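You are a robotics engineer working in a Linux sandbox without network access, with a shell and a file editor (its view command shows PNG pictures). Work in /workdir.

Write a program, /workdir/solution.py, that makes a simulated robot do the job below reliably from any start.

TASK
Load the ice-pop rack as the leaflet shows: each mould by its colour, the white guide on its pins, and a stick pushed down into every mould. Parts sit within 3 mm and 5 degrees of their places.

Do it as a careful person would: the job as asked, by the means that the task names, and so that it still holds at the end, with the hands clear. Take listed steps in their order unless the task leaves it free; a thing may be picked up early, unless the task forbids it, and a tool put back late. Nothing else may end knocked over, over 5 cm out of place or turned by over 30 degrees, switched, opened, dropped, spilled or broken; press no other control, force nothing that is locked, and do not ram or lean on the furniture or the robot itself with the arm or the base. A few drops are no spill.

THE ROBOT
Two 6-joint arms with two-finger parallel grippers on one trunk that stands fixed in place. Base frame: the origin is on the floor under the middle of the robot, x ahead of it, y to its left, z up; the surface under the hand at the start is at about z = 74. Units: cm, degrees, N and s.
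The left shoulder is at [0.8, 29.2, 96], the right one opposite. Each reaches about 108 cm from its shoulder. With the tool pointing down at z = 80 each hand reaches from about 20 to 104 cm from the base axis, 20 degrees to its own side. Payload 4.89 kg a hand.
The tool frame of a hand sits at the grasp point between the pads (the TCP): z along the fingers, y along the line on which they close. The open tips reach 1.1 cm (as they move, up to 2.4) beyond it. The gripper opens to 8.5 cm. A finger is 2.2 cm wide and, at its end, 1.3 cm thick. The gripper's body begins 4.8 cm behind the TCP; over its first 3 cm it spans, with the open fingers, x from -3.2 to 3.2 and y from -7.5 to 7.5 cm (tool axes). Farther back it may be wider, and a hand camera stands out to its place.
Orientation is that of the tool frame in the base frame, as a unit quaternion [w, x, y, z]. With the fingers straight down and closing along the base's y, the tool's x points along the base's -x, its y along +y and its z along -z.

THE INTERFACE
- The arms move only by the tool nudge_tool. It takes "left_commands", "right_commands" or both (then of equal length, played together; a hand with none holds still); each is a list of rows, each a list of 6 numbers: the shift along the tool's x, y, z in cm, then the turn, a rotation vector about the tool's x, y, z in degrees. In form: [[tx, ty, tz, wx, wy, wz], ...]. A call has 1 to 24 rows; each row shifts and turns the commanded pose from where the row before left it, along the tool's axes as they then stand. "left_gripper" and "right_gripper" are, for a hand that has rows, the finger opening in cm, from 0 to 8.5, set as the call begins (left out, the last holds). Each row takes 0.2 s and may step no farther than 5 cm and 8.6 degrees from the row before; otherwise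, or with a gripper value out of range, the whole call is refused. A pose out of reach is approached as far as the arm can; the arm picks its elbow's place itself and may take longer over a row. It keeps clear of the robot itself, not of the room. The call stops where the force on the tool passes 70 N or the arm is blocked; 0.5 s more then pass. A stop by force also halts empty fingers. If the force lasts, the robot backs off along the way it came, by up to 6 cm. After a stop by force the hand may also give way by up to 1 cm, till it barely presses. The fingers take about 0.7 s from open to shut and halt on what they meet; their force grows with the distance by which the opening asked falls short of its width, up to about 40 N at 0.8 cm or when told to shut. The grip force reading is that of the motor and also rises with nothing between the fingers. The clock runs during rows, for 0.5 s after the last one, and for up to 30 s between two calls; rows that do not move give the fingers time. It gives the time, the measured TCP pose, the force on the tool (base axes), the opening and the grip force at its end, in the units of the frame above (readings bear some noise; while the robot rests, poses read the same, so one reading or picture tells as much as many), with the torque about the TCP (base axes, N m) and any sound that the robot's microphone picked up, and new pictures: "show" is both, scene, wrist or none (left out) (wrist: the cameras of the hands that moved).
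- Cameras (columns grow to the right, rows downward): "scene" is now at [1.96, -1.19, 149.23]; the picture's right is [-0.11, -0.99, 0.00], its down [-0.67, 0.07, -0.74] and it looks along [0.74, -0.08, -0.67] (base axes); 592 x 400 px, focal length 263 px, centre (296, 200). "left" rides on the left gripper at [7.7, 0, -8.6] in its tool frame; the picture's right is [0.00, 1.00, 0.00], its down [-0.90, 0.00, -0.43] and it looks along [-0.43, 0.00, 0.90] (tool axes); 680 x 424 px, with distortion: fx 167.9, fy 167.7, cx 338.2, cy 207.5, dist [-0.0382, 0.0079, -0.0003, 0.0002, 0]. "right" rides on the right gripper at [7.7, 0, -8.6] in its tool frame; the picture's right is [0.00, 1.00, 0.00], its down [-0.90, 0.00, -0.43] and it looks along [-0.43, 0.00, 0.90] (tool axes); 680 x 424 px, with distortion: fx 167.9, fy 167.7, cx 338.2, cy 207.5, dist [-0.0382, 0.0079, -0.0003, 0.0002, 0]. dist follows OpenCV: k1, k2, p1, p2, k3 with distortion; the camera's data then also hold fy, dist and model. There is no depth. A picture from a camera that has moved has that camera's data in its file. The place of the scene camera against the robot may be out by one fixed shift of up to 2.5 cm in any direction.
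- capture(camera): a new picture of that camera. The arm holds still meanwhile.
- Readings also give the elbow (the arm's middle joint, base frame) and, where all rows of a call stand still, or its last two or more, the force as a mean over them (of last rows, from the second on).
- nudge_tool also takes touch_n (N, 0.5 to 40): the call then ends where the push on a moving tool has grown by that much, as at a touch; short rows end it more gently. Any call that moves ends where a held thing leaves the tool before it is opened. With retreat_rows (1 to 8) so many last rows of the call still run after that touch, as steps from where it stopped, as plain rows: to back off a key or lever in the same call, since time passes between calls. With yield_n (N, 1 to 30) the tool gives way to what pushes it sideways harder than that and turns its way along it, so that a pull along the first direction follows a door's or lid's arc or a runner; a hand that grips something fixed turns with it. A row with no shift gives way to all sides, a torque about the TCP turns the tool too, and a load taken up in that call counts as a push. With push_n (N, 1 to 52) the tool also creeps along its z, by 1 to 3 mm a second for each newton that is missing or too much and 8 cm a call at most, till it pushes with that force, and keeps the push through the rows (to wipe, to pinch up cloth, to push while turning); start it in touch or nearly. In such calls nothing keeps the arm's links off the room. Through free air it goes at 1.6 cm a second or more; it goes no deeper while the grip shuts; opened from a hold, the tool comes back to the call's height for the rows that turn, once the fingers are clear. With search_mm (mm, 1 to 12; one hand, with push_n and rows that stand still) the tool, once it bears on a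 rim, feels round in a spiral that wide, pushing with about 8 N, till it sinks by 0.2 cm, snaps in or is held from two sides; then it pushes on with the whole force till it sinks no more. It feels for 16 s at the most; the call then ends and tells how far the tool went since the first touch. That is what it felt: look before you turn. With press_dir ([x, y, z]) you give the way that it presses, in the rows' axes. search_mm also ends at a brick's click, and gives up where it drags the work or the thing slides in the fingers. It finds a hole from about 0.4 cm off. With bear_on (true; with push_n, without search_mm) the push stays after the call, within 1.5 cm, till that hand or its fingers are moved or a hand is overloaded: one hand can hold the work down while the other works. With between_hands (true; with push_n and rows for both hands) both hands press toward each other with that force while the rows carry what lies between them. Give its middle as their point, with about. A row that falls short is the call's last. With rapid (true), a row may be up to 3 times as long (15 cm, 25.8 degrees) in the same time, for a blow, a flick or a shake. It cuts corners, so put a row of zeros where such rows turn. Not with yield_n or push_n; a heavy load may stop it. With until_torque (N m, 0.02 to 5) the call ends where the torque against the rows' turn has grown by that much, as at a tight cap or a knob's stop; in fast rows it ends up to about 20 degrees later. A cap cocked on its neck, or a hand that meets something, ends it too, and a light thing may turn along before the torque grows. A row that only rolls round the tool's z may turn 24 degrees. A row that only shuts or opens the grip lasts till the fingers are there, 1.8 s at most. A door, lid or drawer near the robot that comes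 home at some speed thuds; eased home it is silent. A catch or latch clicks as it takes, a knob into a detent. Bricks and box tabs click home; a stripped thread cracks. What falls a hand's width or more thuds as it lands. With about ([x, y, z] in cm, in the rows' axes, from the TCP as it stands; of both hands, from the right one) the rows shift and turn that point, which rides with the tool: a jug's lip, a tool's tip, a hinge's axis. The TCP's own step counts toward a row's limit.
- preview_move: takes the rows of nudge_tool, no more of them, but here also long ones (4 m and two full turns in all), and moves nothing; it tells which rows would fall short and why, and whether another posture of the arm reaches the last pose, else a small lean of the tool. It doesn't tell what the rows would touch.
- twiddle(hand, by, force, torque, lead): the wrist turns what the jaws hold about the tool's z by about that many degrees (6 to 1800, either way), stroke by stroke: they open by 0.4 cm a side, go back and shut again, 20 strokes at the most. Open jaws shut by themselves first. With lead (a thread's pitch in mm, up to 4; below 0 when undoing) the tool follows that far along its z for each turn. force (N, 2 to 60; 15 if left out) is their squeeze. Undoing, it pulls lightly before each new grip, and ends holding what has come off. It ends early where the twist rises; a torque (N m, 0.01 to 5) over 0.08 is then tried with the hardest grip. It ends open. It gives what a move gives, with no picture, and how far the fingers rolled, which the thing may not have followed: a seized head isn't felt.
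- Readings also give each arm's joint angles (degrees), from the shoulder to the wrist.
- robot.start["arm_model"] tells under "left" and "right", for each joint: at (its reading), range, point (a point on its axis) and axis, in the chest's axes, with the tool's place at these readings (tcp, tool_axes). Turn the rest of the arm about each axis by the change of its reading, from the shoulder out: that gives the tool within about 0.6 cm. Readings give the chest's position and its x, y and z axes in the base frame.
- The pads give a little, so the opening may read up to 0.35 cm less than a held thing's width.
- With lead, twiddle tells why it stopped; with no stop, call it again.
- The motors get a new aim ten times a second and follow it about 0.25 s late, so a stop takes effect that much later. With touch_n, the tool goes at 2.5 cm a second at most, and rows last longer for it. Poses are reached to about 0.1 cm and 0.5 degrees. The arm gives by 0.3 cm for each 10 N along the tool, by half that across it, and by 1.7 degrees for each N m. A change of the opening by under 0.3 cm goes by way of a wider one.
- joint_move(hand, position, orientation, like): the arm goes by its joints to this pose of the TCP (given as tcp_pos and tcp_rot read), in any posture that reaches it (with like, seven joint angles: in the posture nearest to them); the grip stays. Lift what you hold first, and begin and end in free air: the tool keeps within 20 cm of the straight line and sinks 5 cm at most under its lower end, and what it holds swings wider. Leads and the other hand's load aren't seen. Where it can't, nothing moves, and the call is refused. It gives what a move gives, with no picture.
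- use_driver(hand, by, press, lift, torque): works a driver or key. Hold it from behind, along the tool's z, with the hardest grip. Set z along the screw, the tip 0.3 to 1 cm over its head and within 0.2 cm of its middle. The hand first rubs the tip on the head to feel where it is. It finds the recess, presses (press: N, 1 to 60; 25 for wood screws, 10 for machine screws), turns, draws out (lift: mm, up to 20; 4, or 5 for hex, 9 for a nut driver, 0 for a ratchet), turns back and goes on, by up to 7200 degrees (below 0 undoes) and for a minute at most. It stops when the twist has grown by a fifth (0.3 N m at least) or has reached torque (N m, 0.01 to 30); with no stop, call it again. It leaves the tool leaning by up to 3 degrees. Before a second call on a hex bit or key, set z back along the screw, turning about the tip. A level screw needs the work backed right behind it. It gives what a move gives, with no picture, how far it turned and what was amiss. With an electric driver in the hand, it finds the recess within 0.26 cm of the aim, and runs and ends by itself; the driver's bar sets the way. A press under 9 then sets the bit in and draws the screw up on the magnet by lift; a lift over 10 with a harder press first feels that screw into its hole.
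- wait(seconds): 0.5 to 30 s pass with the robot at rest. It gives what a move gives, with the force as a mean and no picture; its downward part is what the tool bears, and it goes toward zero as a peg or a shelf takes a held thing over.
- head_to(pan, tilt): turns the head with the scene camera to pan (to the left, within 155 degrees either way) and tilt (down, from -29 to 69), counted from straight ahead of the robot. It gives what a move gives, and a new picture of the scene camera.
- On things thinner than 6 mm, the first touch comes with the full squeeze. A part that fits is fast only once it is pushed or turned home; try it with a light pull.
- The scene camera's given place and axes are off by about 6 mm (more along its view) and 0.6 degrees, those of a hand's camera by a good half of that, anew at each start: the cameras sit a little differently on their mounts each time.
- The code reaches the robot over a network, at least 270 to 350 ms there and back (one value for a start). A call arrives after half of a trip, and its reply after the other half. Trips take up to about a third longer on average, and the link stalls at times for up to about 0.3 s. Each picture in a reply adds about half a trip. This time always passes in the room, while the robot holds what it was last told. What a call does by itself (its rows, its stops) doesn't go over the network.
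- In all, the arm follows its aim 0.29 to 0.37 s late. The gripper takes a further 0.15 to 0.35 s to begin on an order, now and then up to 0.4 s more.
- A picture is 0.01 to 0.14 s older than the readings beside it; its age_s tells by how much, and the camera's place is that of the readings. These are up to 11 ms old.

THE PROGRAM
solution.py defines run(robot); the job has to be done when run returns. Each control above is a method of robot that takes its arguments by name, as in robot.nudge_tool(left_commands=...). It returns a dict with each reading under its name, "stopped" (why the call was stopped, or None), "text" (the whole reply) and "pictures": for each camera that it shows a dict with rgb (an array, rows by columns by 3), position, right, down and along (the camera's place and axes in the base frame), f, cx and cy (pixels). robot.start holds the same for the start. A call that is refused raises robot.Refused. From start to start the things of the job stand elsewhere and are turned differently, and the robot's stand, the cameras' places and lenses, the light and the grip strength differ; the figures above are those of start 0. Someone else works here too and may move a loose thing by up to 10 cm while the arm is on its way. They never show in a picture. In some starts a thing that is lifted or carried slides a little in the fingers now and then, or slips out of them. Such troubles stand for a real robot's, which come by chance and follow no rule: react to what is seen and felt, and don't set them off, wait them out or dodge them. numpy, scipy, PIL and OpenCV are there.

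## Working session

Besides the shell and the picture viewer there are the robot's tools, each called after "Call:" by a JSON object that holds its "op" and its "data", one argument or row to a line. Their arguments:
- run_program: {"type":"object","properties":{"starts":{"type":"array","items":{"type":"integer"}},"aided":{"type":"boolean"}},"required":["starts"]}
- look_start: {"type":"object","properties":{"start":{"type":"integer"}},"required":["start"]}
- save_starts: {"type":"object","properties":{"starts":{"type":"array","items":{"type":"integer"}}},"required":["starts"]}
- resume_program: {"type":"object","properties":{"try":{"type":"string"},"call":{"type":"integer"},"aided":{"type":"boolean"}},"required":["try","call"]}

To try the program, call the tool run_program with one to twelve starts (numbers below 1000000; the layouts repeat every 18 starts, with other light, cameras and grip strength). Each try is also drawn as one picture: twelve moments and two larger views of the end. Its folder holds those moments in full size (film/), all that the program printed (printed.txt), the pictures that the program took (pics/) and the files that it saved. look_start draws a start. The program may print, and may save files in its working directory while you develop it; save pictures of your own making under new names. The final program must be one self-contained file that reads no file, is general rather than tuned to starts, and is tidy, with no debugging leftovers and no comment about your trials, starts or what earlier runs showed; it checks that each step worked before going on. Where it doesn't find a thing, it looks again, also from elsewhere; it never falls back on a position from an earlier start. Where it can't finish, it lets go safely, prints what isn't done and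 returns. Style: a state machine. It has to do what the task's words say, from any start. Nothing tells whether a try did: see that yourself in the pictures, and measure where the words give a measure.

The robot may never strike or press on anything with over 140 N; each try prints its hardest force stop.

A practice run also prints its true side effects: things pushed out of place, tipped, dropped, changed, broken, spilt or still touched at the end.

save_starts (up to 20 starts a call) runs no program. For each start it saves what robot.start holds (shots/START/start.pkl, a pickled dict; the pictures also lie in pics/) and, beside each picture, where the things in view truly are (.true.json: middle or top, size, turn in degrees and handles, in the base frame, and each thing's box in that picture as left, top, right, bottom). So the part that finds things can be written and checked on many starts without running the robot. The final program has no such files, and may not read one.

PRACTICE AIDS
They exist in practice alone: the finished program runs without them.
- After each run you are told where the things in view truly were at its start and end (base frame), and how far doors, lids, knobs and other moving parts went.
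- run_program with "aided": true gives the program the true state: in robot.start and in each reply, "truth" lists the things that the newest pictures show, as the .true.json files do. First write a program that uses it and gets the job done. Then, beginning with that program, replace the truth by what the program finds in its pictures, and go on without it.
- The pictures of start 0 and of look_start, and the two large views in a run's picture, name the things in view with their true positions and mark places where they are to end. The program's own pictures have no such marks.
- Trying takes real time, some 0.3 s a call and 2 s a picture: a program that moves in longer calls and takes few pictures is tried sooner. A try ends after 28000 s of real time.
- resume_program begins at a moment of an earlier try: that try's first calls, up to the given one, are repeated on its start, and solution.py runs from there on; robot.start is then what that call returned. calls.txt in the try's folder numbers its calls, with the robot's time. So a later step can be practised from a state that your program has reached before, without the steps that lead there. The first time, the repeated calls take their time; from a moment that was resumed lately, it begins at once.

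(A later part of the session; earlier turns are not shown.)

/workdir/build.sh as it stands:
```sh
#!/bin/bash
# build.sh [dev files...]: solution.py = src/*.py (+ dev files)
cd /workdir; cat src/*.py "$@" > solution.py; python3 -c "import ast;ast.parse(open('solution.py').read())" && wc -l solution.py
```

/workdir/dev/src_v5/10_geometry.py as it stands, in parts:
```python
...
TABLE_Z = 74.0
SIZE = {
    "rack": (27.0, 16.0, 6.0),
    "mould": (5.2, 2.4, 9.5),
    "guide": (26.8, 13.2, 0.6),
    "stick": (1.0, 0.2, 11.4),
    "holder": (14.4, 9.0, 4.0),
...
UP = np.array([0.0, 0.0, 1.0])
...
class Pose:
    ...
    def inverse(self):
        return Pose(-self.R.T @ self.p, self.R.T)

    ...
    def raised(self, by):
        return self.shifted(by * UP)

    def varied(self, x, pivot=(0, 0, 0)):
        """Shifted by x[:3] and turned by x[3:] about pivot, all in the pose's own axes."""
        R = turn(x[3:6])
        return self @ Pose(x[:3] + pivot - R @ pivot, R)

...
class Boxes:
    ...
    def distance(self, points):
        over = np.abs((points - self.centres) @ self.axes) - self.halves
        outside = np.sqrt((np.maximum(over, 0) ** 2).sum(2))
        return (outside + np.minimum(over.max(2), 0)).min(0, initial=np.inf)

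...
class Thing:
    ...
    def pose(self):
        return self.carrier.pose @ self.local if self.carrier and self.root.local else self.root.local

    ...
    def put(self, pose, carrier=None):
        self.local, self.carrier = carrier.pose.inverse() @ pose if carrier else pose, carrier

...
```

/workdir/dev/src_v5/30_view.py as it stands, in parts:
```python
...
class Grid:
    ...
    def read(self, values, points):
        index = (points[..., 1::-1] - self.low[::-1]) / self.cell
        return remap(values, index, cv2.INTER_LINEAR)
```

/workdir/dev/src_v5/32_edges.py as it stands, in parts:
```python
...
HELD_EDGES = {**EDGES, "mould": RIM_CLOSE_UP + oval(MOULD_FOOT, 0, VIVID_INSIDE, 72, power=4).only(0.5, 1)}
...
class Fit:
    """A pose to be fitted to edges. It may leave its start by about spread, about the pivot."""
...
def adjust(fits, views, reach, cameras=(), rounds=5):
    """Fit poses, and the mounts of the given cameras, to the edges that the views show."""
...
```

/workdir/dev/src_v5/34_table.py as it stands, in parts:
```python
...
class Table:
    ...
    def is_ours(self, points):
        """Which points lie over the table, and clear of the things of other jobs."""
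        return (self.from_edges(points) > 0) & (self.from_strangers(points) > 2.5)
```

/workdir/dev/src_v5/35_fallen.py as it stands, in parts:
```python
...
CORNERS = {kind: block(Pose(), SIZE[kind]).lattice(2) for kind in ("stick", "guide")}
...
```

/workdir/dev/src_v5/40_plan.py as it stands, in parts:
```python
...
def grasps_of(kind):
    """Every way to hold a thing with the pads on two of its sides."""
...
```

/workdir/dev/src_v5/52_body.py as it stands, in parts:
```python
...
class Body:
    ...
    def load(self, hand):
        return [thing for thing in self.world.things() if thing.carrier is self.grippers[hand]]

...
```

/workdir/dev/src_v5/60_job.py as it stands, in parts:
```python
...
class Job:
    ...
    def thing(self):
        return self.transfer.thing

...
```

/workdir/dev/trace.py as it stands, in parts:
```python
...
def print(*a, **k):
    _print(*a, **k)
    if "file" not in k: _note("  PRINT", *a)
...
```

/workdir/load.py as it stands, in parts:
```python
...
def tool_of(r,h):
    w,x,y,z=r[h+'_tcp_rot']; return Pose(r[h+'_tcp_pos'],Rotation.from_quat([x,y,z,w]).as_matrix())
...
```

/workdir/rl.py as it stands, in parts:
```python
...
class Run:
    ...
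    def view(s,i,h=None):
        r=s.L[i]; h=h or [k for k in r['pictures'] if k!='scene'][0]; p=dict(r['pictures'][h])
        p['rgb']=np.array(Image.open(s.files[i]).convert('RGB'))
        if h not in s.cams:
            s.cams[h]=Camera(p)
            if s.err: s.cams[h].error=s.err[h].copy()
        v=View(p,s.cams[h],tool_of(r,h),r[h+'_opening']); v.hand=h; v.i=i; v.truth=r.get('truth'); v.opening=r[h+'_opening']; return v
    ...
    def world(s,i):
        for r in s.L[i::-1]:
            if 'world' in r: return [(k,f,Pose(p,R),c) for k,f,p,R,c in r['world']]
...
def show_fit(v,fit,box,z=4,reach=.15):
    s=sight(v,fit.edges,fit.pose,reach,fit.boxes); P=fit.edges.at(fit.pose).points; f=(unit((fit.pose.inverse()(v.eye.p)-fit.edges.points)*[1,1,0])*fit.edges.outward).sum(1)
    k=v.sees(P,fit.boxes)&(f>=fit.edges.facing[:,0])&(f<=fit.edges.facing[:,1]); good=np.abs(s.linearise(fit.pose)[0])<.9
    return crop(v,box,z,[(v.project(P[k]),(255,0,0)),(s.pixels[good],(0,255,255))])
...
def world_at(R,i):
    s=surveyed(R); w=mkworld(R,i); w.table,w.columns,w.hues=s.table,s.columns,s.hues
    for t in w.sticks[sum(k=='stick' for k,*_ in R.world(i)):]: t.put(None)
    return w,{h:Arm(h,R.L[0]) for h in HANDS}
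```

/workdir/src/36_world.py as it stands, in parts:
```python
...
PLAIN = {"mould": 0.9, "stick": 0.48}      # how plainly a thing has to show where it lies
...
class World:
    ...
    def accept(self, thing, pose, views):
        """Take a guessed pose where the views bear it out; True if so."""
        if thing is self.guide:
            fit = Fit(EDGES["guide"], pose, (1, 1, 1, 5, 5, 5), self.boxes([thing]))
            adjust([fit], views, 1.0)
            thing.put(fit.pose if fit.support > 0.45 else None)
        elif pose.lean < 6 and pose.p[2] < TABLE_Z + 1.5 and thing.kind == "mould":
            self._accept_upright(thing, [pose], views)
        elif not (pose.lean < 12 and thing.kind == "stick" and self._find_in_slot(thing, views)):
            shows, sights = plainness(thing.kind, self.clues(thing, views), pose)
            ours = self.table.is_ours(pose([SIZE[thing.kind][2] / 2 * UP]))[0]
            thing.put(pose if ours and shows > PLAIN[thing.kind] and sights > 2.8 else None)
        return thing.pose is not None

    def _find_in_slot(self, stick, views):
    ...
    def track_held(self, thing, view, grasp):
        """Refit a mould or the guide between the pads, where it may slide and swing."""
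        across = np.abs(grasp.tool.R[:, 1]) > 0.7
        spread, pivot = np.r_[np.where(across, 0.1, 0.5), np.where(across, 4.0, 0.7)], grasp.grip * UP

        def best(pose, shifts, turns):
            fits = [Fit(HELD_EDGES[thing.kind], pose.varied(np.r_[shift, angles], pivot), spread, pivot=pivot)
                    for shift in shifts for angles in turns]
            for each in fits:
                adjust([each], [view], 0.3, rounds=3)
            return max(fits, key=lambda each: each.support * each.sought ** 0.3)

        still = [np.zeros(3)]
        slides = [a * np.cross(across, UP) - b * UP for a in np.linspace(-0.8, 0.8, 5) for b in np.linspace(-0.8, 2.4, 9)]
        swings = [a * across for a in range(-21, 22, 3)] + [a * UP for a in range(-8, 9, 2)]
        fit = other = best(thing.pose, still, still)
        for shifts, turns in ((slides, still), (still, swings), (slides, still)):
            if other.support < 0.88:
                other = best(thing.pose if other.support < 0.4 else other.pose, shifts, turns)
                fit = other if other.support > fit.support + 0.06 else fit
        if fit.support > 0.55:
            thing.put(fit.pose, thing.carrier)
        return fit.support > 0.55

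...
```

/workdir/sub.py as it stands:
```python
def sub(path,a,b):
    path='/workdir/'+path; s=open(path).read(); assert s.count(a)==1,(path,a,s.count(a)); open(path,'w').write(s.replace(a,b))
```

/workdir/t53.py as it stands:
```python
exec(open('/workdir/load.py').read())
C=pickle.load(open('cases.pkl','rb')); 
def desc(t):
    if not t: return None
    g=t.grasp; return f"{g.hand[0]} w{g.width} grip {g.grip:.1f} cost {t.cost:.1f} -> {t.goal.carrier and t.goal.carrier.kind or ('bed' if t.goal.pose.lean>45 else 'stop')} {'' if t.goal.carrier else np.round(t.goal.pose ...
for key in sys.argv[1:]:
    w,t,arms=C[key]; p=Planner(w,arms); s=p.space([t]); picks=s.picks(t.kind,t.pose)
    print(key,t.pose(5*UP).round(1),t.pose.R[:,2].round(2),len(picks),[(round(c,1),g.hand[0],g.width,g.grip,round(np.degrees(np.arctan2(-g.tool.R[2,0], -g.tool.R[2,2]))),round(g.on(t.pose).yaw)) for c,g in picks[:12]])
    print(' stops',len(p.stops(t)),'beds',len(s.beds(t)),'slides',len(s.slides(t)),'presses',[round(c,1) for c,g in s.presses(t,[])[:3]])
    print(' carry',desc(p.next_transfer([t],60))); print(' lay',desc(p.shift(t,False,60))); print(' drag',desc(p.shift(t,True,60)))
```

View /tmp/a.png

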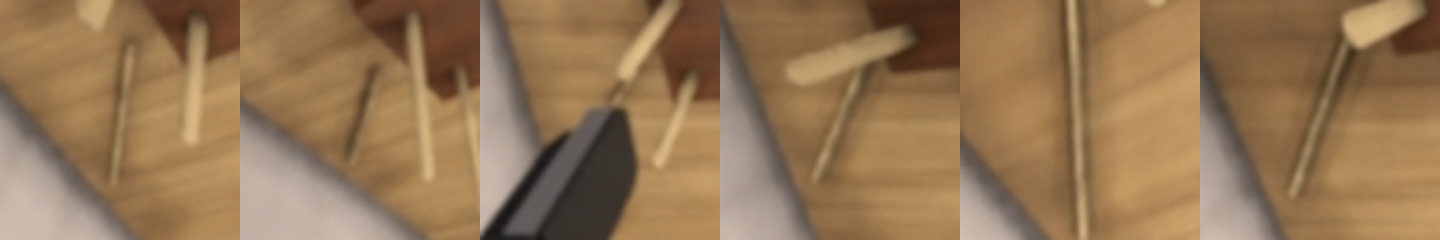

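```bash
cd /workdir; export OMP_NUM_THREADS=1; python3 - <<'E'
exec(open('/workdir/sub.py').read())
sub('src/36_world.py','''            thing.put(pose if ours and shows > PLAIN[thing.kind] and sights > 2.8 else None)
        return thing.pose is not None
''','''            thing.put(self.rested(thing, pose) if ours and shows > PLAIN[thing.kind] and sights > 2.8 else None)
        return thing.pose is not None

    def rested(self, thing, pose):
        """The pose raised out of the table, and out of a known thing where a little rise does that."""
        corners, boxes = pose(CORNERS[thing.kind]), self.boxes([thing])
        rises = max(0, TABLE_Z - corners[:, 2].min()) + np.arange(0, 0.65, 0.05)
        return pose.raised(next((by for by in rises if boxes.distance(corners + by * UP).min() > -0.05), rises[0]))
''')
E
./build.sh; python3 - <<'E'
exec(open('/workdir/load.py').read())
C=pickle.load(open('cases.pkl','rb'))
for k,(w,t,a) in C.items():
    old=t.pose; t.put(w.rested(t,t.pose)); d=t.pose.p[2]-old.p[2]
    if d>0.15: print(k,round(d,2),end='; ')
pickle.dump(C,open('cases.pkl','wb')); print([k for k in C if '02' in k[:4]])
E
python3 t53.py m022_101/52
```

```text
2116 solution.py
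m66/504 0.3; m72/305 0.15; m76/70 0.16; m76/159 0.21; m82/440 0.15; m79/35 0.15; s70/725 0.2; s020_66/355 0.28; s020_66/444 0.15; s020_66/470 0.28; s020_66/595 0.28; s020_66/603 0.28; m020_71/116 2.07; m020_76/74 0.25; m020_76/100 0.55; m020_76/197 0.35; m022_101/52 0.42; m021_86/131 0.3; m021_91/172 0.18; m021_87/204 0.2; m021_87/244 0.15; m021_87/264 0.2; m021_87/284 0.25; m021_87/324 0.25; s021_87/452 0.18; m021_90/131 0.28; s021_90/625 0.15; m021_85/182 0.15; ['m020_66/53', 'g020_66/310', 's020_66/355', 's020_66/374', 's020_66/421', 's020_66/444', 's020_66/470', 's020_66/595', 's020_66/603', 'm020_71/116', 'm020_71/221', 'm020_76/74', 'm020_76/100', 'm020_76/197', 'm020_79/186', 's020_79/304', 's020_79/366', 's020_79/494', 'm022_101/52', 'm021_86/92', 'm021_86/112', 'm021_86/131', 'm021_86/169', 'm021_91/172', 'm021_87/90', 'm021_87/204', 'm021_87/224', 'm021_87/244', 'm021_87/264', 'm021_87/284', 'm021_87/304', 'm021_87/324', 's021_87/452', 's021_87/527', 's021_87/544', 's021_87/645', 's021_87/724', 's021_87/746', 's021_87/768', 'm021_89/105', 'm021_89/156', 'm021_89/172', 's021_89/326', 's021_89/380', 's021_89/398', 'm021_90/55', 'm021_90/131', 'm021_90/284', 'm021_90/303', 'm021_90/321', 's021_90/451', 's021_90/625', 's021_90/703', 'm021_85/182', 'm021_85/205', 'm021_85/226', 's021_85/302', 's021_85/404', 's021_85/479', 's021_85/553']
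m022_101/52 [66.9 17.4 75.2] [-0.72  0.7  -0.01] 200 [(np.float64(0.9), 'l', 5.2, 8.4, 50, 136), (np.float64(0.9), 'r', 5.2, 8.4, 50, 136), (np.float64(1.3), 'l', 5.2, 8.4, 55, 136), (np.float64(1.3), 'r', 5.2, 8.4, 55, 136), (np.float64(1.3), 'l', 5.2, 8.4, 45, 136), (np.float64(1.3), 'r', 5.2, 8.4, 45, 136), (np.float64(1.7), 'l', 5.2, 8.4, 40, 136), (np.float64(1.7), 'l', 5.2, 8.4, 60, 136), (np.float64(1.7), 'r', 5.2, 8.4, 40, 136), (np.float64(1.7), 'r', 5.2, 8.4, 60, 136), (np.float64(2.1), 'l', 5.2, 8.4, 65, 136), (np.float64(2.1), 'r', 5.2, 8.4, 65, 136)]
 stops 24 beds 48 slides 7 presses [np.float64(0.6), np.float64(0.6), np.float64(0.6)]
 carry r w5.2 grip 8.4 cost 3.1 -> rack  
 lay l w5.2 grip 8.4 cost 13.9 -> bed [70. 19. 75.] 
 drag l w0 grip 4.8 cost 11.7 -> bed [68. 13. 75.] 
```

```bash
cd /workdir; python3 - <<'E'
exec(open('/workdir/sub.py').read())
sub('src/36_world.py','''            ours = self.table.is_ours(pose([SIZE[thing.kind][2] / 2 * UP]))[0]
''','''            middle = pose(SIZE[thing.kind][2] / 2 * UP)
            ours = self.table.is_ours(middle[None])[0] and middle[2] > TABLE_Z - 0.6
''')
E
awk '{n=substr($1,2)+0} n>=55 && n<=90' runs/021_start90/trace.txt | cut -c1-210 | grep -v -- "->.*cpu [0-9.]* $"; awk '{n=substr($1,2)+0} n>=136 && n<=160' runs/021_start90/trace.txt | cut -c1-210| grep -v -- "->.*cpu [0-9.]* $"
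```

```text
[55 209]   guess lime mould 4 [ 80.04 -22.78  81.21] [-0.03 -1.    0.  ] [1.6 4. ] err [0.04 0.12 0.11] lean 90.0/89 dyaw -0.0
[55 209]   accept lime mould True err [0.04 0.12 0.11] lean 90.0/89 dyaw -0.0
[55 209] CHOOSE -> APPROACH cpu 2.3 lime mould at [ 80.21 -18.04  81.21] right w5.2 grip 8.4 LOW short 0 tilt -55 yaw 88 cost 4.5 goal rack [ 2.75 -3.4   0.7 ] lean 0
[56 232]   track lime mould True err [0.04 0.12 0.11] lean 90.0/89 dyaw -0.0
[57 238]   track lime mould True err [0.04 0.12 0.11] lean 90.0/89 dyaw -0.0
[60 246]   reach True above plan -0.68 touched True [-0.2  0.   0.6]
[61 247]   track lime mould True err [0.04 0.12 0.11] lean 90.0/89 dyaw -0.0
[66 265]   track_held lime mould True 0.75/80 d[-0.07 -0.07  0.36 -0.63  0.07  0.3 ] 1.00/43 d[-0.   -0.29 -0.14  0.57  0.02  0.01] err [0.04 1.1  0.17] lean 14.9/1 dyaw 1.0 local [-4.94  0.1   7.74]
[66 265]   track rack True 0.83/54 d[ 0.02 -0.03  0.   -0.   -0.   -0.11] err [ 0.08 -0.05 -0.  ] lean 0.0/0 dyaw 0.3
[67 270]   track_held lime mould True 0.98/52 d[ 0.03 -0.02 -0.03 -0.13 -0.01 -0.32] err [ 0.02  1.1  -0.2 ] lean 0.3/14 dyaw 0.8 local [-4.93  0.06  7.78]
[67 270]   track rack True 0.88/82 d[-0.03 -0.01 -0.   -0.    0.   -0.  ] err [ 0.09 -0.08 -0.  ] lean 0.0/0 dyaw 0.3
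[69 276]   track_held lime mould True 1.00/51 d[-0.01  0.01  0.04  0.06 -0.02 -0.13] err [ 0.04  1.08 -0.16] lean 0.4/14 dyaw 0.2 local [-4.92  0.07  7.74]
[69 276]   track rack True 0.96/79 d[-0.  -0.  -0.   0.   0.   0.1] err [ 0.09 -0.08 -0.  ] lean 0.0/0 dyaw 0.4
[73 284]   press True 5.98->5.97 [0.4 0.3 3.4] [-0.2  0.3  7.9]
[73 284]   PRINT The lime mould stopped 5.3 cm above its place.
[75 288]   track_held lime mould True 1.00/50 d[ 0.   -0.04 -0.05 -0.05  0.02  0.02] err [-0.03  1.12 -0.23] lean 0.2/14 dyaw 0.7 local [-4.92  0.07  7.8 ]
[75 288]   track rack True 0.94/82 d[ 0.02  0.01 -0.   -0.    0.   -0.07] err [ 0.08 -0.05 -0.  ] lean 0.0/0 dyaw 0.4
[77 293]   track_held lime mould True 1.00/53 d[ 0.    0.01  0.01 -0.03 -0.   -0.01] err [ 0.05  1.05 -0.18] lean 0.5/15 dyaw 0.1 local [-4.91  0.07  7.8 ]
[77 293]   track rack True 0.95/79 d[-0.02 -0.   -0.   -0.    0.    0.05] err [ 0.09 -0.08 -0.  ] lean 0.0/0 dyaw 0.4
[81 301]   press True 5.94->5.91 [ 1.5 -0.1  3.8] [0.2 0.7 8. ]
[81 301]   PRINT The lime mould stopped 5.2 cm above its place.
[83 304]   track_held lime mould True 1.00/51 d[-0.02  0.01 -0.02 -0.01 -0.   -0.03] err [ 0.03  1.09 -0.15] lean 0.2/14 dyaw 0.6 local [-4.93  0.09  7.8 ]
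[83 304]   track rack True 0.97/77 d[-0.03 -0.   -0.    0.   -0.   -0.16] err [ 0.09 -0.11 -0.  ] lean 0.0/0 dyaw 0.2
[85 310]   track_held lime mould True 0.98/53 d[0.   0.02 0.   0.06 0.02 0.02] err [-0.02  1.05 -0.15] lean 0.1/14 dyaw 0.1 local [-4.95  0.09  7.78]
[85 310]   track rack True 0.91/79 d[ 0.02  0.01 -0.   -0.    0.    0.16] err [ 0.09 -0.09 -0.  ] lean 0.0/0 dyaw 0.4
[88 316]   press True 5.92->5.92 [-0.2  0.6  5. ]
[88 316]   PRINT The lime mould stopped 5.2 cm above its place.
[90 320]   track_held lime mould True 1.00/53 d[ 0.   -0.04 -0.01  0.01  0.01 -0.05] err [-0.01  1.1  -0.24] lean 0.0/14 dyaw 0.5 local [-4.93  0.08  7.81]
[90 320]   track rack True 0.93/80 d[ 0.03 -0.   -0.    0.    0.   -0.14] err [ 0.09 -0.06 -0.  ] lean 0.0/0 dyaw 0.3
[136 483]   reach True above plan -0.12 touched True [-0.9 -0.1  1.6]
[137 484]   track lime mould True err [ 0.05 -0.    0.1 ] lean 93.6/89 dyaw 10.7
[142 502]   track_held lime mould True 0.81/90 d[-0.03  0.05 -0.1  -3.87  0.14  0.15] 0.87/90 d[-0.   -0.04 -0.   -2.71 -0.07  0.04] err [-0.02 -0.13 -0.04] lean 4.1/5 dyaw -1.1 local [ 4.58 -0.05  8.28]
[142 502]   track rack True 0.98/144 d[ 0.03  0.14 -0.    0.    0.   -0.07] err [-0.08 -0.07 -0.  ] lean 0.0/0 dyaw 0.3
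[144 511]   track_held lime mould True 0.93/90 d[ 0.02  0.22  0.03 -1.81 -0.12  0.04] err [-0.03 -0.02 -0.07] lean 1.8/1 dyaw -0.9 local [ 4.52 -0.01  8.28]
[144 511]   track rack True 0.97/105 d[-0.01 -0.01 -0.    0.   -0.   -0.04] err [-0.07 -0.08 -0.  ] lean 0.0/0 dyaw 0.3
[149 525]   press True 0.65->0.64 [ 0.1 -0.5  3.2] [-0.4 -0.2  6.8]
[151 531]   stands lime mould True 1.00/73 d[-0.05 -0.22 -0.05 -1.18  0.28  0.14] err [0.02 0.   0.05] lean 0.0/0 dyaw -0.7
[151 531] CHOOSE -> APPROACH cpu 0.8 mamey mould at [94.49  9.31 73.94] left w2.4 grip 9.1 short 0 tilt 25 yaw -73 cost 2.8 goal rack [8.25 3.4  0.7 ] lean 0
[152 535]   track mamey mould True 1.00/63 d[-0.02  0.05  0.   -0.    0.    0.01] err [-0.05 -0.02 -0.01] lean 0.0/0 dyaw 0.3
[153 540]   track mamey mould True 1.00/63 d[ 0.05 -0.02  0.   -0.    0.   -0.47] err [-0.05  0.03 -0.01] lean 0.0/0 dyaw -0.2
[156 546]   track mamey mould True 0.57/63 d[0.04 0.04 0.   0.   0.   0.66] err [-0.09  0.06 -0.01] lean 0.0/0 dyaw 0.5
[160 558]   track_held mamey mould True 0.98/50 d[-0.06  0.06 -0.06  0.22  0.4   0.03] err [ 0.09  0.01 -0.06] lean 0.3/0 dyaw -0.1 local [ 3.78 -0.1   8.94]
[160 558]   track rack True 0.97/159 d[ 0.01 -0.07 -0.   -0.    0.    0.08] err [ 0.   -0.07 -0.  ] lean 0.0/0 dyaw 0.4
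```

```bash
cd /workdir; for a in "85 404 442" "87 452 483" "90 451 468" "90 556 592"; do set -- $a; echo == $a; awk -v a=$2 -v b=$3 '{n=substr($1,2)+0} n>=a && n<=b' runs/021_start$1/trace.txt | cut -c1-170 | grep -v -- "->.*cpu [0-9.]* $" | grep -v -E "track rack|guess|press"; done
```

```text
== 85 404 442
[404 1439]   accept stick True err [ 0.13 -0.03 -0.09] lean 71.6/108 dyaw 10.2
[404 1439] CHOOSE -> APPROACH cpu 1.1 stick at [ 62.48 -32.66  74.71] right w1.0 grip 10.4 LOW short 0 tilt 55 yaw -62 cost 3.2 goal rack [-8.25  3.4   4.  ] lean 0
[405 1464]   track stick True err [ 0.13 -0.03 -0.09] lean 71.6/108 dyaw 10.2
[406 1473]   track stick True err [ 0.13 -0.03 -0.09] lean 71.6/108 dyaw 10.2
[409 1482]   reach True above plan -1.24 touched False [ 0.9 -0.3 -0.9]
[410 1484]   track stick True err [ 0.13 -0.03 -0.09] lean 71.6/108 dyaw 10.2
[414 1498]   track_tip stick False err [ 0.17  1.58 -0.32] lean 0.2/155 dyaw 5.9 local [ 7.56 -0.    7.41]
[420 1513]   PRINT The stick stopped 5.9 cm above its place.
[422 1517]   track_tip stick False err [ 0.18  1.64 -0.29] lean 0.2/154 dyaw 5.5 local [ 7.56 -0.    7.41]
[427 1530]   PRINT The stick stopped 5.9 cm above its place.
[429 1535]   track_tip stick False err [ 0.09  1.68 -0.35] lean 0.2/154 dyaw 5.2 local [ 7.56 -0.    7.41]
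[434 1548]   PRINT The stick stopped 5.9 cm above its place.
[436 1553]   track_tip stick False err [0.19 1.65 0.56] lean 0.4/154 dyaw 5.2 local [ 6.82 -0.    6.88]
[441 1565]   PRINT The stick stopped 6.8 cm above its place.
== 87 452 483
[452 1759]   accept stick True err [ 0.1  -0.07  0.01] lean 56.9/59 dyaw -15.3
[452 1759] CHOOSE -> APPROACH cpu 1.6 stick at [ 66.   -26.94  73.9 ] right w1.0 grip 10.4 LOW short 0 tilt -65 yaw 83 cost 6.1 goal rack [-8.25 -3.4   4.  ] lean 0
[453 1785]   track stick True err [ 0.1  -0.07  0.01] lean 56.9/59 dyaw -15.3
[454 1793]   track stick True err [ 0.1  -0.07  0.01] lean 56.9/59 dyaw -15.3
[457 1802]   reach True above plan -1.13 touched False [ 0.3  0.8 -0.6]
[458 1803]   track stick True err [ 0.1  -0.07  0.01] lean 56.9/59 dyaw -15.3
[462 1817]   track_tip stick True err [-0.5  -0.84  0.14] lean 8.5/1 dyaw -3.1 local [-7.18  0.48  7.3 ]
[463 1819]   track_tip stick True err [-0.5  -0.86 -0.02] lean 0.6/8 dyaw -3.3 local [-7.1   0.48  7.42]
[468 1831]   PRINT The stick stopped 6.7 cm above its place.
[470 1835]   track_tip stick True err [-0.49 -0.88  0.03] lean 0.2/8 dyaw -3.2 local [-7.09  0.44  7.43]
[475 1847]   PRINT The stick stopped 6.7 cm above its place.
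[477 1851]   track_tip stick True err [-0.54 -0.84 -0.07] lean 0.0/8 dyaw -3.2 local [-7.1   0.48  7.42]
[482 1863]   PRINT The stick stopped 6.7 cm above its place.
== 90 451 468
[451 1541]   accept stick True err [-0.23 -0.84  0.48] lean 58.1/65 dyaw -26.9
[451 1541] CHOOSE -> APPROACH cpu 0.7 stick at [ 79.76 -34.49  74.67] right w1.0 grip 8.9 LOW short 0 tilt 60 yaw -113 cost 5.2 goal rack [ 2.75 -3.4   4.  ] lean 0
[452 1567]   track stick True err [-0.23 -0.84  0.48] lean 58.1/65 dyaw -26.9
[453 1574]   track stick True err [-0.23 -0.84  0.48] lean 58.1/65 dyaw -26.9
[456 1583]   reach True above plan -1.21 touched False [-0.5 -0.6 -0.8]
[457 1584]   track stick True err [-0.23 -0.84  0.48] lean 58.1/65 dyaw -26.9
[461 1598]   track_tip stick True err [0.02 0.89 1.04] lean 3.3/12 dyaw -21.9 local [6.21 0.12 6.33]
[468 1612]   PRINT The stick left the fingers.
== 90 556 592
[556 2169]   track stick True 0.83/71 d[ 0.04  0.04  0.    0.    0.   -0.05] err [ 0.11 -0.03  0.  ] lean 0.0/0 dyaw -0.3
[557 2175]   track stick True 0.88/57 d[-0.01  0.01  0.    0.   -0.   -0.07] err [ 0.1  -0.04  0.  ] lean 0.0/0 dyaw -0.4
[560 2181]   track stick True 0.90/48 d[-0.   -0.02  0.   -0.   -0.    0.2 ] err [ 0.13 -0.05  0.  ] lean 0.0/0 dyaw -0.2
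[564 2193]   track_tip stick True err [ 0.1  -0.05 -0.02] lean 0.3/0 dyaw -0.7 local [-0.06 -0.08 12.08]
[569 2203]   PRINT The stick stopped 7.8 cm above its place.
[571 2207]   track_tip stick True err [ 0.22 -0.07 -0.93] lean 2.0/0 dyaw -0.6 local [-0.43 -0.08 13.02]
[576 2219]   PRINT The stick stopped 6.8 cm above its place.
[578 2223]   track_tip stick True err [ 0.12 -0.05 -0.99] lean 0.5/3 dyaw -0.6 local [-0.41 -0.08 13.02]
[584 2237]   PRINT The stick stopped 5.8 cm above its place.
[586 2242]   track_tip stick True err [ 0.1  -0.02  0.  ] lean 1.5/2 dyaw -0.6 local [-0.1  -0.04 12.07]
[591 2253]   PRINT The stick stopped 7.0 cm above its place.
```

```bash
cd /workdir; for d in runs/01[1-8]_* runs/022_*; do if [ -f $d/trace.txt ]; then n=$(grep -c -E "left the (fingers|tool)" $d/trace.txt); [ $n -gt 0 ] && echo "$d $(grep -m1 -E 'left the fingers' $d/trace.txt | cut -c1-80)"; fi; done; ls runs | grep -E "^01[1-8]_" | wc -l; grep -n "HELD_EDGES" -A6 src/32_edges.py | head -60
```

```text
runs/011_start1 [278 756]   PRINT The stick left the fingers.
runs/011_start11 [95 277]   PRINT The hibiscus mould left the fingers.
runs/011_start9 [46 154]   PRINT The lime mould left the fingers.
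runs/012_start12 [81 240]   PRINT The lime mould left the fingers.
runs/013_start22 [78 251]   PRINT The lime mould left the fingers.
runs/017_start41 [24 102]   PRINT The lime mould left the fingers.
runs/017_start45 [100 325]   PRINT The hibiscus mould left the fingers.
runs/018_start54 [190 563]   PRINT The guide left the fingers.
runs/022_start101 [43 167]   PRINT The lime mould left the fingers.
runs/022_start103 [290 915]   PRINT The stick left the fingers.
51
82:HELD_EDGES = {**EDGES, "mould": RIM_CLOSE_UP + oval(MOULD_FOOT, 0, VIVID_INSIDE, 72, power=4).only(0.5, 1)}
83-
84-
85-@dataclass
86-class Sighting:
87-    """Where a view shows points of a thing's edges, as lines through pixels.
88-
```

```bash
cd /workdir; export OMP_NUM_THREADS=1; cat > t54.py <<'E'
exec(open('/workdir/rl.py').read())
R=Run('021_start90'); w,arms=world_at(R,55); 
v=R.view(66); t=tool_of(R.L[66],'right')
m=[x for x in w.moulds if x.pose.lean>45][0]
g=[g for g in grasps_of('mould') if g.low and g.hand=='right' and g.grip==8.4 and g.width==5.2 and abs(np.degrees(np.arctan2(-g.tool.R[2,0], -g.tool.R[2,2]))-(-55))<1 or 0][:0]
held=next(p for k,f,p,c in R.world(65) if c=='gripper'); print(held.p)
tl=tool_of(R.L[61],'right'); local=tl.inverse()@m.pose; pose=t@local
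ims=[]
for sw in (0,14,-14):
    f=Fit(HELD_EDGES['mould'],pose.varied(np.r_[0,0,0,sw,0,0],8.4*UP),(0.1,.5,.5,4,.7,.7),pivot=8.4*UP); adjust([f],[v],0.3,rounds=3); print(sw,f.support,f.sought,f.change.round(2))
    ims.append(show_fit(v,f,(270,130,410,330),3))
Image.fromarray(np.hstack(ims)).save('/tmp/a.png')
E
./build.sh; python3 t54.py
```

```text
2117 solution.py
[ 80.19 -18.04  81.17]
0 0.725 80 [-0.08 -0.07  0.37 -0.87 -0.07  0.39]
14 0.4939759036144578 83 [-0.1  -0.02  0.25 -7.76  0.05  0.15]
-14 0.13157894736842105 38 [-0.1   0.2   0.09 -0.25 -0.08  0.16]
```

View /tmp/a.png

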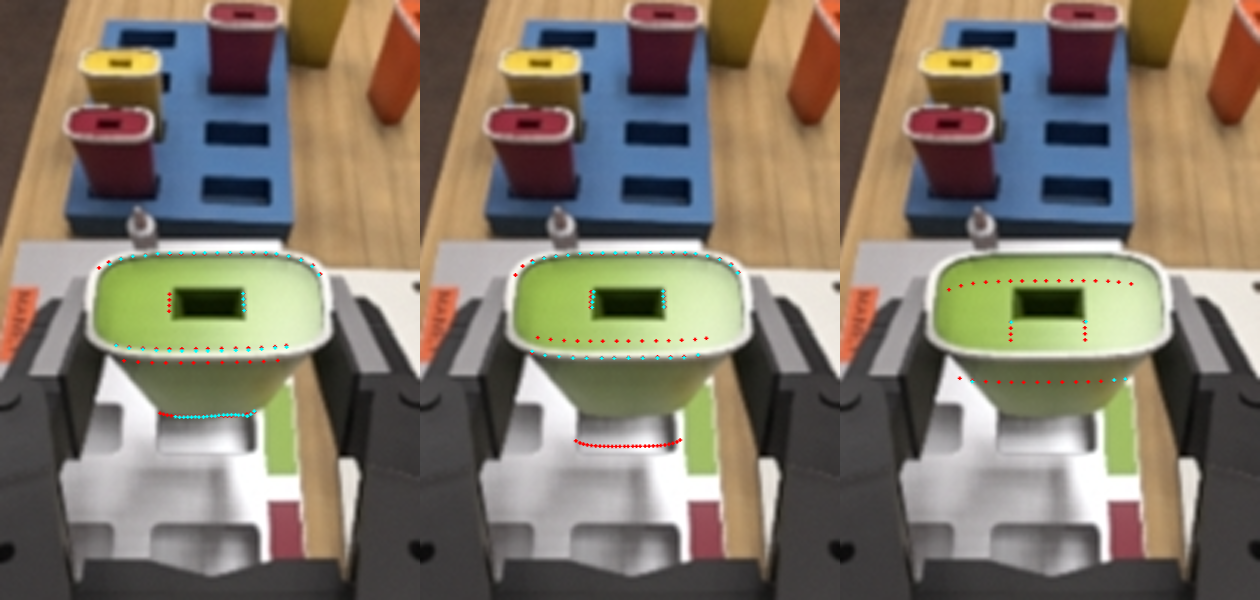

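```bash
cd /workdir; export OMP_NUM_THREADS=1; python3 - <<'E'
exec(open('/workdir/sub.py').read())
sub('src/36_world.py','''                fit = other if other.support > fit.support + 0.06 else fit
''','''                explains_as_much = fit.support < 0.6 or other.support * other.sought > 0.9 * fit.support * fit.sought
                fit = other if other.support > fit.support + 0.06 and explains_as_much else fit
''')
E
./build.sh dev/trace.py
```

```text
2200 solution.py
```

Call:
{"op": "run_program", "data": {
  "starts": [101,12,22,41,45,9,11,1],
  "aided": true
}}

```text
start 101: the program ran to its end; ended at 1105 s after 353 calls; force stops 0; side effects: none; picture: runs/023_start101/film.png
truly, at the start (base frame, cm): ice-pop rack middle [77.4, -28.8, 79.9], turned -90.0 degrees; mamey mould middle [85.6, -3.3, 79.2], turned -92.0 degrees; mamey mould middle [69.1, -1.1, 78.7], turned 113.0 degrees; lime mould middle [85.4, -8.5, 79.2], turned -92.0 degrees; lime mould middle [69.9, 14.3, 78.7], turned 140.0 degrees; hibiscus mould middle [85.8, 1.9, 79.2], turned -92.0 degrees; hibiscus mould middle [68.7, -8.3, 78.7], turned 139.0 degrees; pineapple mould middle [79.3, 14.7, 78.7], turned -109.0 degrees; pineapple mould middle [77.6, -3.0, 79.2], turned -92.0 degrees; slotted stick guide middle [94.4, -26.2, 75.7], turned -90.0 degrees; ice-pop stick middle [91.6, -44.3, 80.4], turned -99.0 degrees; ice-pop stick middle [91.0, -47.8, 80.4], turned -99.0 degrees; ice-pop stick middle [95.9, -48.9, 80.4], turned -99.0 degrees; ice-pop stick middle [90.4, -51.4, 80.4], turned -99.0 degrees; ice-pop stick middle [95.3, -52.4, 80.4], turned -99.0 degrees; ice-pop stick middle [89.8, -54.9, 80.4], turned -99.0 degrees
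truly, at the end (base frame, cm): ice-pop rack middle [77.4, -28.8, 79.9], turned -90.0 degrees; mamey mould middle [74.1, -20.5, 79.4], turned -90.0 degrees; mamey mould middle [80.9, -20.6, 79.4], turned 90.0 degrees; lime mould middle [74.1, -26.0, 79.4], turned -90.0 degrees; lime mould middle [80.9, -26.1, 79.4], turned 90.0 degrees; hibiscus mould middle [74.1, -31.5, 79.4], turned -90.0 degrees; hibiscus mould middle [80.8, -31.7, 79.4], turned 90.0 degrees; pineapple mould middle [74.0, -37.1, 79.4], turned -90.0 degrees; pineapple mould middle [80.8, -37.2, 79.4], turned -90.0 degrees; slotted stick guide middle [77.4, -28.8, 85.9], turned -90.0 degrees
The stick left the fingers.
The rack is loaded.

start 12: the program ran to its end; ended at 1083 s after 345 calls; force stops 0; side effects: none; picture: runs/023_start12/film.png
truly, at the start (base frame, cm): ice-pop rack middle [67.5, -26.2, 79.9], turned -89.0 degrees; mamey mould middle [74.2, -2.1, 79.2], turned -90.0 degrees; mamey mould middle [57.1, 1.7, 78.7], turned 19.0 degrees; lime mould middle [74.2, -7.3, 79.2], turned -90.0 degrees; lime mould middle [57.6, 9.6, 78.7], turned 123.0 degrees; hibiscus mould middle [74.2, 3.1, 79.2], turned -90.0 degrees; hibiscus mould middle [57.6, -7.4, 78.7], turned -70.0 degrees; pineapple mould middle [80.0, 16.2, 78.7], turned 17.0 degrees; pineapple mould middle [66.2, -2.1, 79.2], turned -90.0 degrees; slotted stick guide middle [85.0, -27.0, 75.7], turned -90.0 degrees; ice-pop stick middle [61.3, -48.0, 80.4], turned -100.0 degrees; ice-pop stick middle [66.2, -49.2, 80.4], turned -100.0 degrees; ice-pop stick middle [60.7, -51.6, 80.4], turned -100.0 degrees; ice-pop stick middle [65.6, -52.7, 80.4], turned -100.0 degrees; ice-pop stick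 middle [60.0, -55.1, 80.4], turned -100.0 degrees; ice-pop stick middle [64.9, -56.3, 80.4], turned -100.0 degrees
truly, at the end (base frame, cm): ice-pop rack middle [67.5, -26.2, 79.9], turned -89.0 degrees; mamey mould middle [63.9, -17.9, 79.4], turned -88.0 degrees; lime mould middle [64.1, -23.5, 79.4], turned 91.0 degrees; hibiscus mould middle [64.2, -29.1, 79.4], turned -88.0 degrees; pineapple mould middle [64.2, -34.5, 79.4], turned 91.0 degrees; slotted stick guide middle [67.5, -26.2, 85.9], turned -89.0 degrees; ice-pop stick middle [64.1, -23.4, 83.7], turned -88.0 degrees; ice-pop stick middle [64.1, -29.0, 83.7], turned -89.0 degrees; ice-pop stick middle [64.2, -34.4, 83.7], turned -89.0 degrees; ice-pop stick middle [70.7, -17.9, 83.7], turned -88.0 degrees; ice-pop stick middle [70.8, -23.4, 83.7], turned -89.0 degrees; ice-pop stick middle [70.9, -28.9, 83.7], turned -89.0 degrees; ice-pop stick middle [71.0, -34.4, 83.7], turned -89.0 degrees; ice-pop stick middle [64.0, -18.0, 83.7], turned -89.0 degrees; cross handle middle [61.7, 45.0, 74.9], turned -90.0 degrees; star nozzle middle [65.2, 59.0, 76.8], turned -90.0 degrees
The stick left the fingers.
The rack is loaded.

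start 22: the program ran to its end; ended at 1119 s after 351 calls; force stops 0; side effects: none; picture: runs/023_start22/film.png
truly, at the start (base frame, cm): ice-pop rack middle [75.5, -13.2, 79.9], turned -89.0 degrees; mamey mould middle [83.9, 12.1, 79.2], turned -93.0 degrees; mamey mould middle [76.2, 17.7, 79.2], turned -93.0 degrees; lime mould middle [96.1, 9.1, 78.7], turned 28.0 degrees; lime mould middle [74.0, 33.2, 78.7], turned -161.0 degrees; hibiscus mould middle [84.2, 17.3, 79.2], turned -93.0 degrees; hibiscus mould middle [75.7, 7.3, 79.2], turned -93.0 degrees; pineapple mould middle [96.8, 18.1, 78.7], turned -43.0 degrees; pineapple mould middle [76.0, 12.5, 79.2], turned -93.0 degrees; slotted stick guide middle [95.1, -11.9, 75.7], turned 98.0 degrees; ice-pop stick middle [77.2, -37.3, 80.4], turned -60.0 degrees; ice-pop stick middle [81.6, -35.0, 80.4], turned -60.0 degrees; ice-pop stick middle [79.0, -40.5, 80.4], turned -60.0 degrees; ice-pop stick middle [83.4, -38.2, 80.4], turned -60.0 degrees; ice-pop stick middle [80.8, -43.6, 80.4], turned -60.0 degrees; ice-pop stick middle [85.2, -41.3, 80.4], turned -60.0 degrees
truly, at the end (base frame, cm): ice-pop rack middle [75.5, -13.2, 79.9], turned -89.0 degrees; mamey mould middle [72.0, -5.1, 79.4], turned -89.0 degrees; lime mould middle [72.2, -10.6, 79.4], turned 91.0 degrees; hibiscus mould middle [72.2, -16.1, 79.4], turned -89.0 degrees; pineapple mould middle [72.3, -21.6, 79.4], turned -88.0 degrees; slotted stick guide middle [75.6, -13.2, 85.9], turned 91.0 degrees; ice-pop stick middle [78.9, -10.4, 83.7], turned 92.0 degrees; ice-pop stick middle [79.0, -15.9, 83.7], turned 92.0 degrees; ice-pop stick middle [78.8, -4.9, 83.7], turned 92.0 degrees; ice-pop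 stick middle [79.1, -21.4, 83.7], turned 92.0 degrees; ice-pop stick middle [72.3, -16.1, 83.7], turned 91.0 degrees; ice-pop stick middle [72.4, -21.6, 83.7], turned -89.0 degrees; ice-pop stick middle [72.0, -5.0, 83.7], turned -89.0 degrees; ice-pop stick middle [72.2, -10.6, 83.7], turned -89.0 degrees
The guide isn't where it was.
The rack is loaded.

start 41: the program ran to its end; ended at 994 s after 331 calls; force stops 0; side effects: none; picture: runs/023_start41/film.png
truly, at the start (base frame, cm): ice-pop rack middle [70.8, -12.0, 79.9], turned -94.0 degrees; mamey mould middle [80.0, 11.6, 79.2], turned -96.0 degrees; mamey mould middle [72.6, 17.6, 79.2], turned -96.0 degrees; lime mould middle [79.5, 6.5, 79.2], turned -96.0 degrees; lime mould middle [73.3, 27.8, 78.7], turned 170.0 degrees; hibiscus mould middle [80.5, 16.8, 79.2], turned -96.0 degrees; hibiscus mould middle [71.5, 7.3, 79.2], turned -96.0 degrees; pineapple mould middle [88.8, 22.5, 78.7], turned -96.0 degrees; pineapple mould middle [64.5, 11.2, 78.7], turned -38.0 degrees; slotted stick guide middle [89.1, -12.1, 75.7], turned -89.0 degrees; ice-pop stick middle [77.9, -29.4, 80.4], turned -91.0 degrees; ice-pop stick middle [82.9, -29.7, 80.4], turned -91.0 degrees; ice-pop stick middle [77.8, -32.9, 80.4], turned -91.0 degrees; ice-pop stick middle [82.8, -33.3, 80.4], turned -91.0 degrees; ice-pop stick middle [77.8, -36.5, 80.4], turned -91.0 degrees; ice-pop stick middle [82.7, -36.9, 80.4], turned -91.0 degrees
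truly, at the end (base frame, cm): ice-pop rack middle [70.8, -12.0, 79.9], turned -94.0 degrees; mamey mould middle [68.0, -3.5, 79.4], turned -94.0 degrees; lime mould middle [67.7, -9.0, 79.4], turned -94.0 degrees; hibiscus mould middle [67.3, -14.6, 79.4], turned -94.0 degrees; pineapple mould middle [67.0, -20.1, 79.4], turned -94.0 degrees; slotted stick guide middle [70.9, -12.0, 85.9], turned -94.0 degrees; ice-pop stick middle [74.7, -3.9, 83.7], turned -94.0 degrees; ice-pop stick middle [74.4, -9.4, 83.7], turned -93.0 degrees; ice-pop stick middle [74.2, -15.0, 83.7], turned -94.0 degrees; ice-pop stick middle [73.8, -20.4, 83.7], turned -93.0 degrees; ice-pop stick middle [66.9, -20.0, 83.7], turned -93.0 degrees; ice-pop stick middle [67.4, -14.5, 83.7], turned -94.0 degrees; ice-pop stick middle [68.1, -3.6, 83.7], turned 86.0 degrees; ice-pop stick middle [67.7, -9.0, 83.7], turned -94.0 degrees; guide cap middle [69.2, 46.0, 75.4], turned -90.0 degrees
The rack is loaded.

start 45: the program ran to its end; ended at 1067 s after 341 calls; force stops 0; side effects: none; picture: runs/023_start45/film.png
truly, at the start (base frame, cm): ice-pop rack middle [65.6, -18.6, 79.9], turned -92.0 degrees; mamey mould middle [91.2, 9.1, 78.7], turned -143.0 degrees; mamey mould middle [66.2, 13.1, 79.2], turned -90.0 degrees; lime mould middle [84.2, 6.9, 78.7], turned -38.0 degrees; lime mould middle [57.9, 20.4, 78.7], turned -14.0 degrees; hibiscus mould middle [74.2, 13.1, 79.2], turned -90.0 degrees; hibiscus mould middle [66.2, 2.7, 79.2], turned -90.0 degrees; pineapple mould middle [63.5, 31.1, 78.7], turned 100.0 degrees; pineapple mould middle [66.2, 7.9, 79.2], turned -90.0 degrees; slotted stick guide middle [83.4, -15.0, 75.7], turned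 -92.0 degrees; ice-pop stick middle [73.7, -37.6, 80.4], turned -87.0 degrees; ice-pop stick middle [78.7, -37.6, 80.4], turned -87.0 degrees; ice-pop stick middle [73.9, -41.2, 80.4], turned -87.0 degrees; ice-pop stick middle [78.9, -41.2, 80.4], turned -87.0 degrees; ice-pop stick middle [74.1, -44.8, 80.4], turned -87.0 degrees; ice-pop stick middle [79.1, -44.8, 80.4], turned -87.0 degrees
truly, at the end (base frame, cm): ice-pop rack middle [65.6, -18.6, 79.9], turned -92.0 degrees; mamey mould middle [62.5, -10.3, 79.4], turned -92.0 degrees; lime mould middle [62.4, -15.7, 79.4], turned -92.0 degrees; hibiscus mould middle [62.2, -21.1, 79.5], turned -92.0 degrees; pineapple mould middle [61.9, -26.8, 79.4], turned 88.0 degrees; slotted stick guide middle [65.6, -18.6, 85.9], turned -92.0 degrees; ice-pop stick middle [69.2, -10.5, 83.7], turned -91.0 degrees; ice-pop stick middle [69.1, -15.9, 83.7], turned -92.0 degrees; ice-pop stick middle [68.9, -21.4, 83.7], turned -92.0 degrees; ice-pop stick middle [68.8, -26.9, 83.7], turned -92.0 degrees; ice-pop stick middle [62.1, -21.2, 83.7], turned 88.0 degrees; ice-pop stick middle [62.0, -26.7, 83.7], turned 88.0 degrees; ice-pop stick middle [62.5, -10.2, 83.7], turned 88.0 degrees; ice-pop stick middle [62.4, -15.6, 83.7], turned -92.0 degrees; cross handle middle [61.7, 55.0, 74.9], turned -90.0 degrees; guide cap middle [64.2, 41.0, 75.4], turned -90.0 degrees
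The rack is loaded.

start 9: the program ran to its end; ended at 1088 s after 352 calls; force stops 0; side effects: none; picture: runs/023_start9/film.png
truly, at the start (base frame, cm): ice-pop rack middle [65.6, -18.6, 79.9], turned -92.0 degrees; mamey mould middle [91.2, 9.2, 78.7], turned -143.0 degrees; mamey mould middle [66.2, 13.1, 79.2], turned -90.0 degrees; lime mould middle [84.2, 6.9, 78.7], turned -38.0 degrees; lime mould middle [57.9, 20.4, 78.7], turned -14.0 degrees; hibiscus mould middle [74.2, 13.1, 79.2], turned -90.0 degrees; hibiscus mould middle [66.2, 2.7, 79.2], turned -90.0 degrees; pineapple mould middle [63.5, 31.2, 78.7], turned 100.0 degrees; pineapple mould middle [66.2, 7.9, 79.2], turned -90.0 degrees; slotted stick guide middle [83.4, -14.9, 75.7], turned -92.0 degrees; ice-pop stick middle [73.8, -37.6, 80.4], turned -87.0 degrees; ice-pop stick middle [78.8, -37.6, 80.4], turned -87.0 degrees; ice-pop stick middle [73.9, -41.2, 80.4], turned -87.0 degrees; ice-pop stick middle [78.9, -41.2, 80.4], turned -87.0 degrees; ice-pop stick middle [74.1, -44.8, 80.4], turned -87.0 degrees; ice-pop stick middle [79.1, -44.8, 80.4], turned -87.0 degrees
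truly, at the end (base frame, cm): ice-pop rack middle [65.6, -18.6, 79.9], turned -92.0 degrees; mamey mould middle [62.6, -10.2, 79.4], turned -92.0 degrees; lime mould middle [62.4, -15.6, 79.4], turned -92.0 degrees; hibiscus mould middle [62.2, -21.1, 79.4], turned -92.0 degrees; pineapple mould middle [62.0, -26.6, 79.4], turned 88.0 degrees; slotted stick guide middle [65.7, -18.6, 85.9], turned -92.0 degrees; ice-pop stick middle [69.3, -10.5, 83.7], turned -92.0 degrees; ice-pop stick middle [69.1, -15.9, 83.7], turned -92.0 degrees; ice-pop stick middle [69.0, -21.4, 83.7], turned -92.0 degrees; ice-pop stick middle [68.8, -27.0, 83.7], turned -92.0 degrees; ice-pop stick middle [62.1, -21.2, 83.7], turned 88.0 degrees; ice-pop stick middle [62.0, -26.7, 83.7], turned 88.0 degrees; ice-pop stick middle [62.6, -10.2, 83.7], turned 88.0 degrees; ice-pop stick middle [62.4, -15.7, 83.7], turned -92.0 degrees; cross handle middle [61.7, 55.0, 74.9], turned -90.0 degrees; guide cap middle [64.2, 41.0, 75.4], turned -90.0 degrees
The guide wasn't gripped.
The rack is loaded.

start 11: the program ran to its end; ended at 1531 s after 414 calls; force stops 0; side effects: none; picture: runs/023_start11/film.png
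truly, at the start (base frame, cm): ice-pop rack middle [77.4, -28.9, 79.9], turned -90.0 degrees; mamey mould middle [85.6, -3.4, 79.2], turned -92.0 degrees; mamey mould middle [69.1, -1.1, 78.7], turned 113.0 degrees; lime mould middle [85.4, -8.6, 79.2], turned -92.0 degrees; lime mould middle [69.9, 14.3, 78.7], turned 139.0 degrees; hibiscus mould middle [85.8, 1.8, 79.2], turned -92.0 degrees; hibiscus mould middle [68.7, -8.3, 78.7], turned 139.0 degrees; pineapple mould middle [79.3, 14.7, 78.7], turned -109.0 degrees; pineapple mould middle [77.6, -3.1, 79.2], turned -92.0 degrees; slotted stick guide middle [94.4, -26.2, 75.7], turned -90.0 degrees; ice-pop stick middle [91.6, -44.3, 80.4], turned -99.0 degrees; ice-pop stick middle [91.0, -47.9, 80.4], turned -99.0 degrees; ice-pop stick middle [90.4, -51.4, 80.4], turned -99.0 degrees; ice-pop stick middle [95.3, -52.5, 80.4], turned -99.0 degrees; ice-pop stick middle [89.8, -55.0, 80.4], turned -99.0 degrees; ice-pop stick middle [94.8, -55.8, 80.4], turned -99.0 degrees
truly, at the end (base frame, cm): ice-pop rack middle [77.4, -28.9, 79.9], turned -90.0 degrees; mamey mould middle [74.1, -20.6, 79.4], turned -90.0 degrees; lime mould middle [74.1, -26.0, 79.4], turned -89.0 degrees; hibiscus mould middle [74.0, -31.5, 79.4], turned -90.0 degrees; pineapple mould middle [74.1, -37.2, 79.4], turned 90.0 degrees; slotted stick guide middle [77.4, -28.8, 85.9], turned -90.0 degrees
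No way was found to move the guide.
The stick left the fingers.
The stick had to be dragged.
The stick isn't where it was.
The rack is loaded.

start 1: the program ran to its end; ended at 1118 s after 369 calls; force stops 0; side effects: none; picture: runs/023_start1/film.png
truly, at the start (base frame, cm): ice-pop rack middle [75.8, -21.6, 79.9], turned -84.0 degrees; mamey mould middle [84.2, 2.9, 79.2], turned -90.0 degrees; mamey mould middle [69.2, 6.7, 78.7], turned -4.0 degrees; lime mould middle [84.2, -2.3, 79.2], turned -90.0 degrees; lime mould middle [74.5, 19.7, 78.7], turned -36.0 degrees; hibiscus mould middle [84.2, 8.1, 79.2], turned -90.0 degrees; hibiscus mould middle [76.2, -2.3, 79.2], turned -90.0 degrees; pineapple mould middle [84.2, 13.3, 79.2], turned -90.0 degrees; pineapple mould middle [68.3, 0.8, 78.7], turned -90.0 degrees; slotted stick guide middle [97.8, -26.0, 75.7], turned -78.0 degrees; ice-pop stick middle [75.2, -45.8, 80.4], turned -93.0 degrees; ice-pop stick middle [80.1, -46.2, 80.4], turned -93.0 degrees; ice-pop stick middle [75.0, -49.4, 80.4], turned -93.0 degrees; ice-pop stick middle [80.0, -49.8, 80.4], turned -93.0 degrees; ice-pop stick middle [74.8, -53.0, 80.4], turned -93.0 degrees; ice-pop stick middle [79.8, -53.4, 80.4], turned -93.0 degrees
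truly, at the end (base frame, cm): ice-pop rack middle [75.8, -21.6, 79.9], turned -84.0 degrees; mamey mould middle [71.5, -13.8, 79.4], turned -83.0 degrees; mamey mould middle [78.3, -13.0, 79.4], turned -83.0 degrees; lime mould middle [78.9, -18.5, 79.4], turned -84.0 degrees; lime mould middle [72.0, -19.2, 79.4], turned -84.0 degrees; hibiscus mould middle [72.7, -24.8, 79.4], turned -84.0 degrees; hibiscus mould middle [79.5, -23.9, 79.4], turned -84.0 degrees; pineapple mould middle [73.4, -30.1, 79.4], turned -84.0 degrees; pineapple mould middle [80.1, -29.5, 79.4], turned -83.0 degrees; slotted stick guide middle [75.8, -21.5, 85.9], turned -84.0 degrees; ice-pop stick middle [79.4, -23.9, 83.7], turned -83.0 degrees; ice-pop stick middle [80.1, -29.3, 83.7], turned -83.0 degrees; ice-pop stick middle [78.8, -18.5, 83.7], turned -83.0 degrees; ice-pop stick middle [78.2, -12.9, 83.7], turned -83.0 degrees; ice-pop stick middle [73.3, -30.1, 83.7], turned -84.0 degrees; ice-pop stick middle [72.7, -24.6, 83.7], turned 96.0 degrees
The lime mould left the fingers.
The rack is loaded.
```

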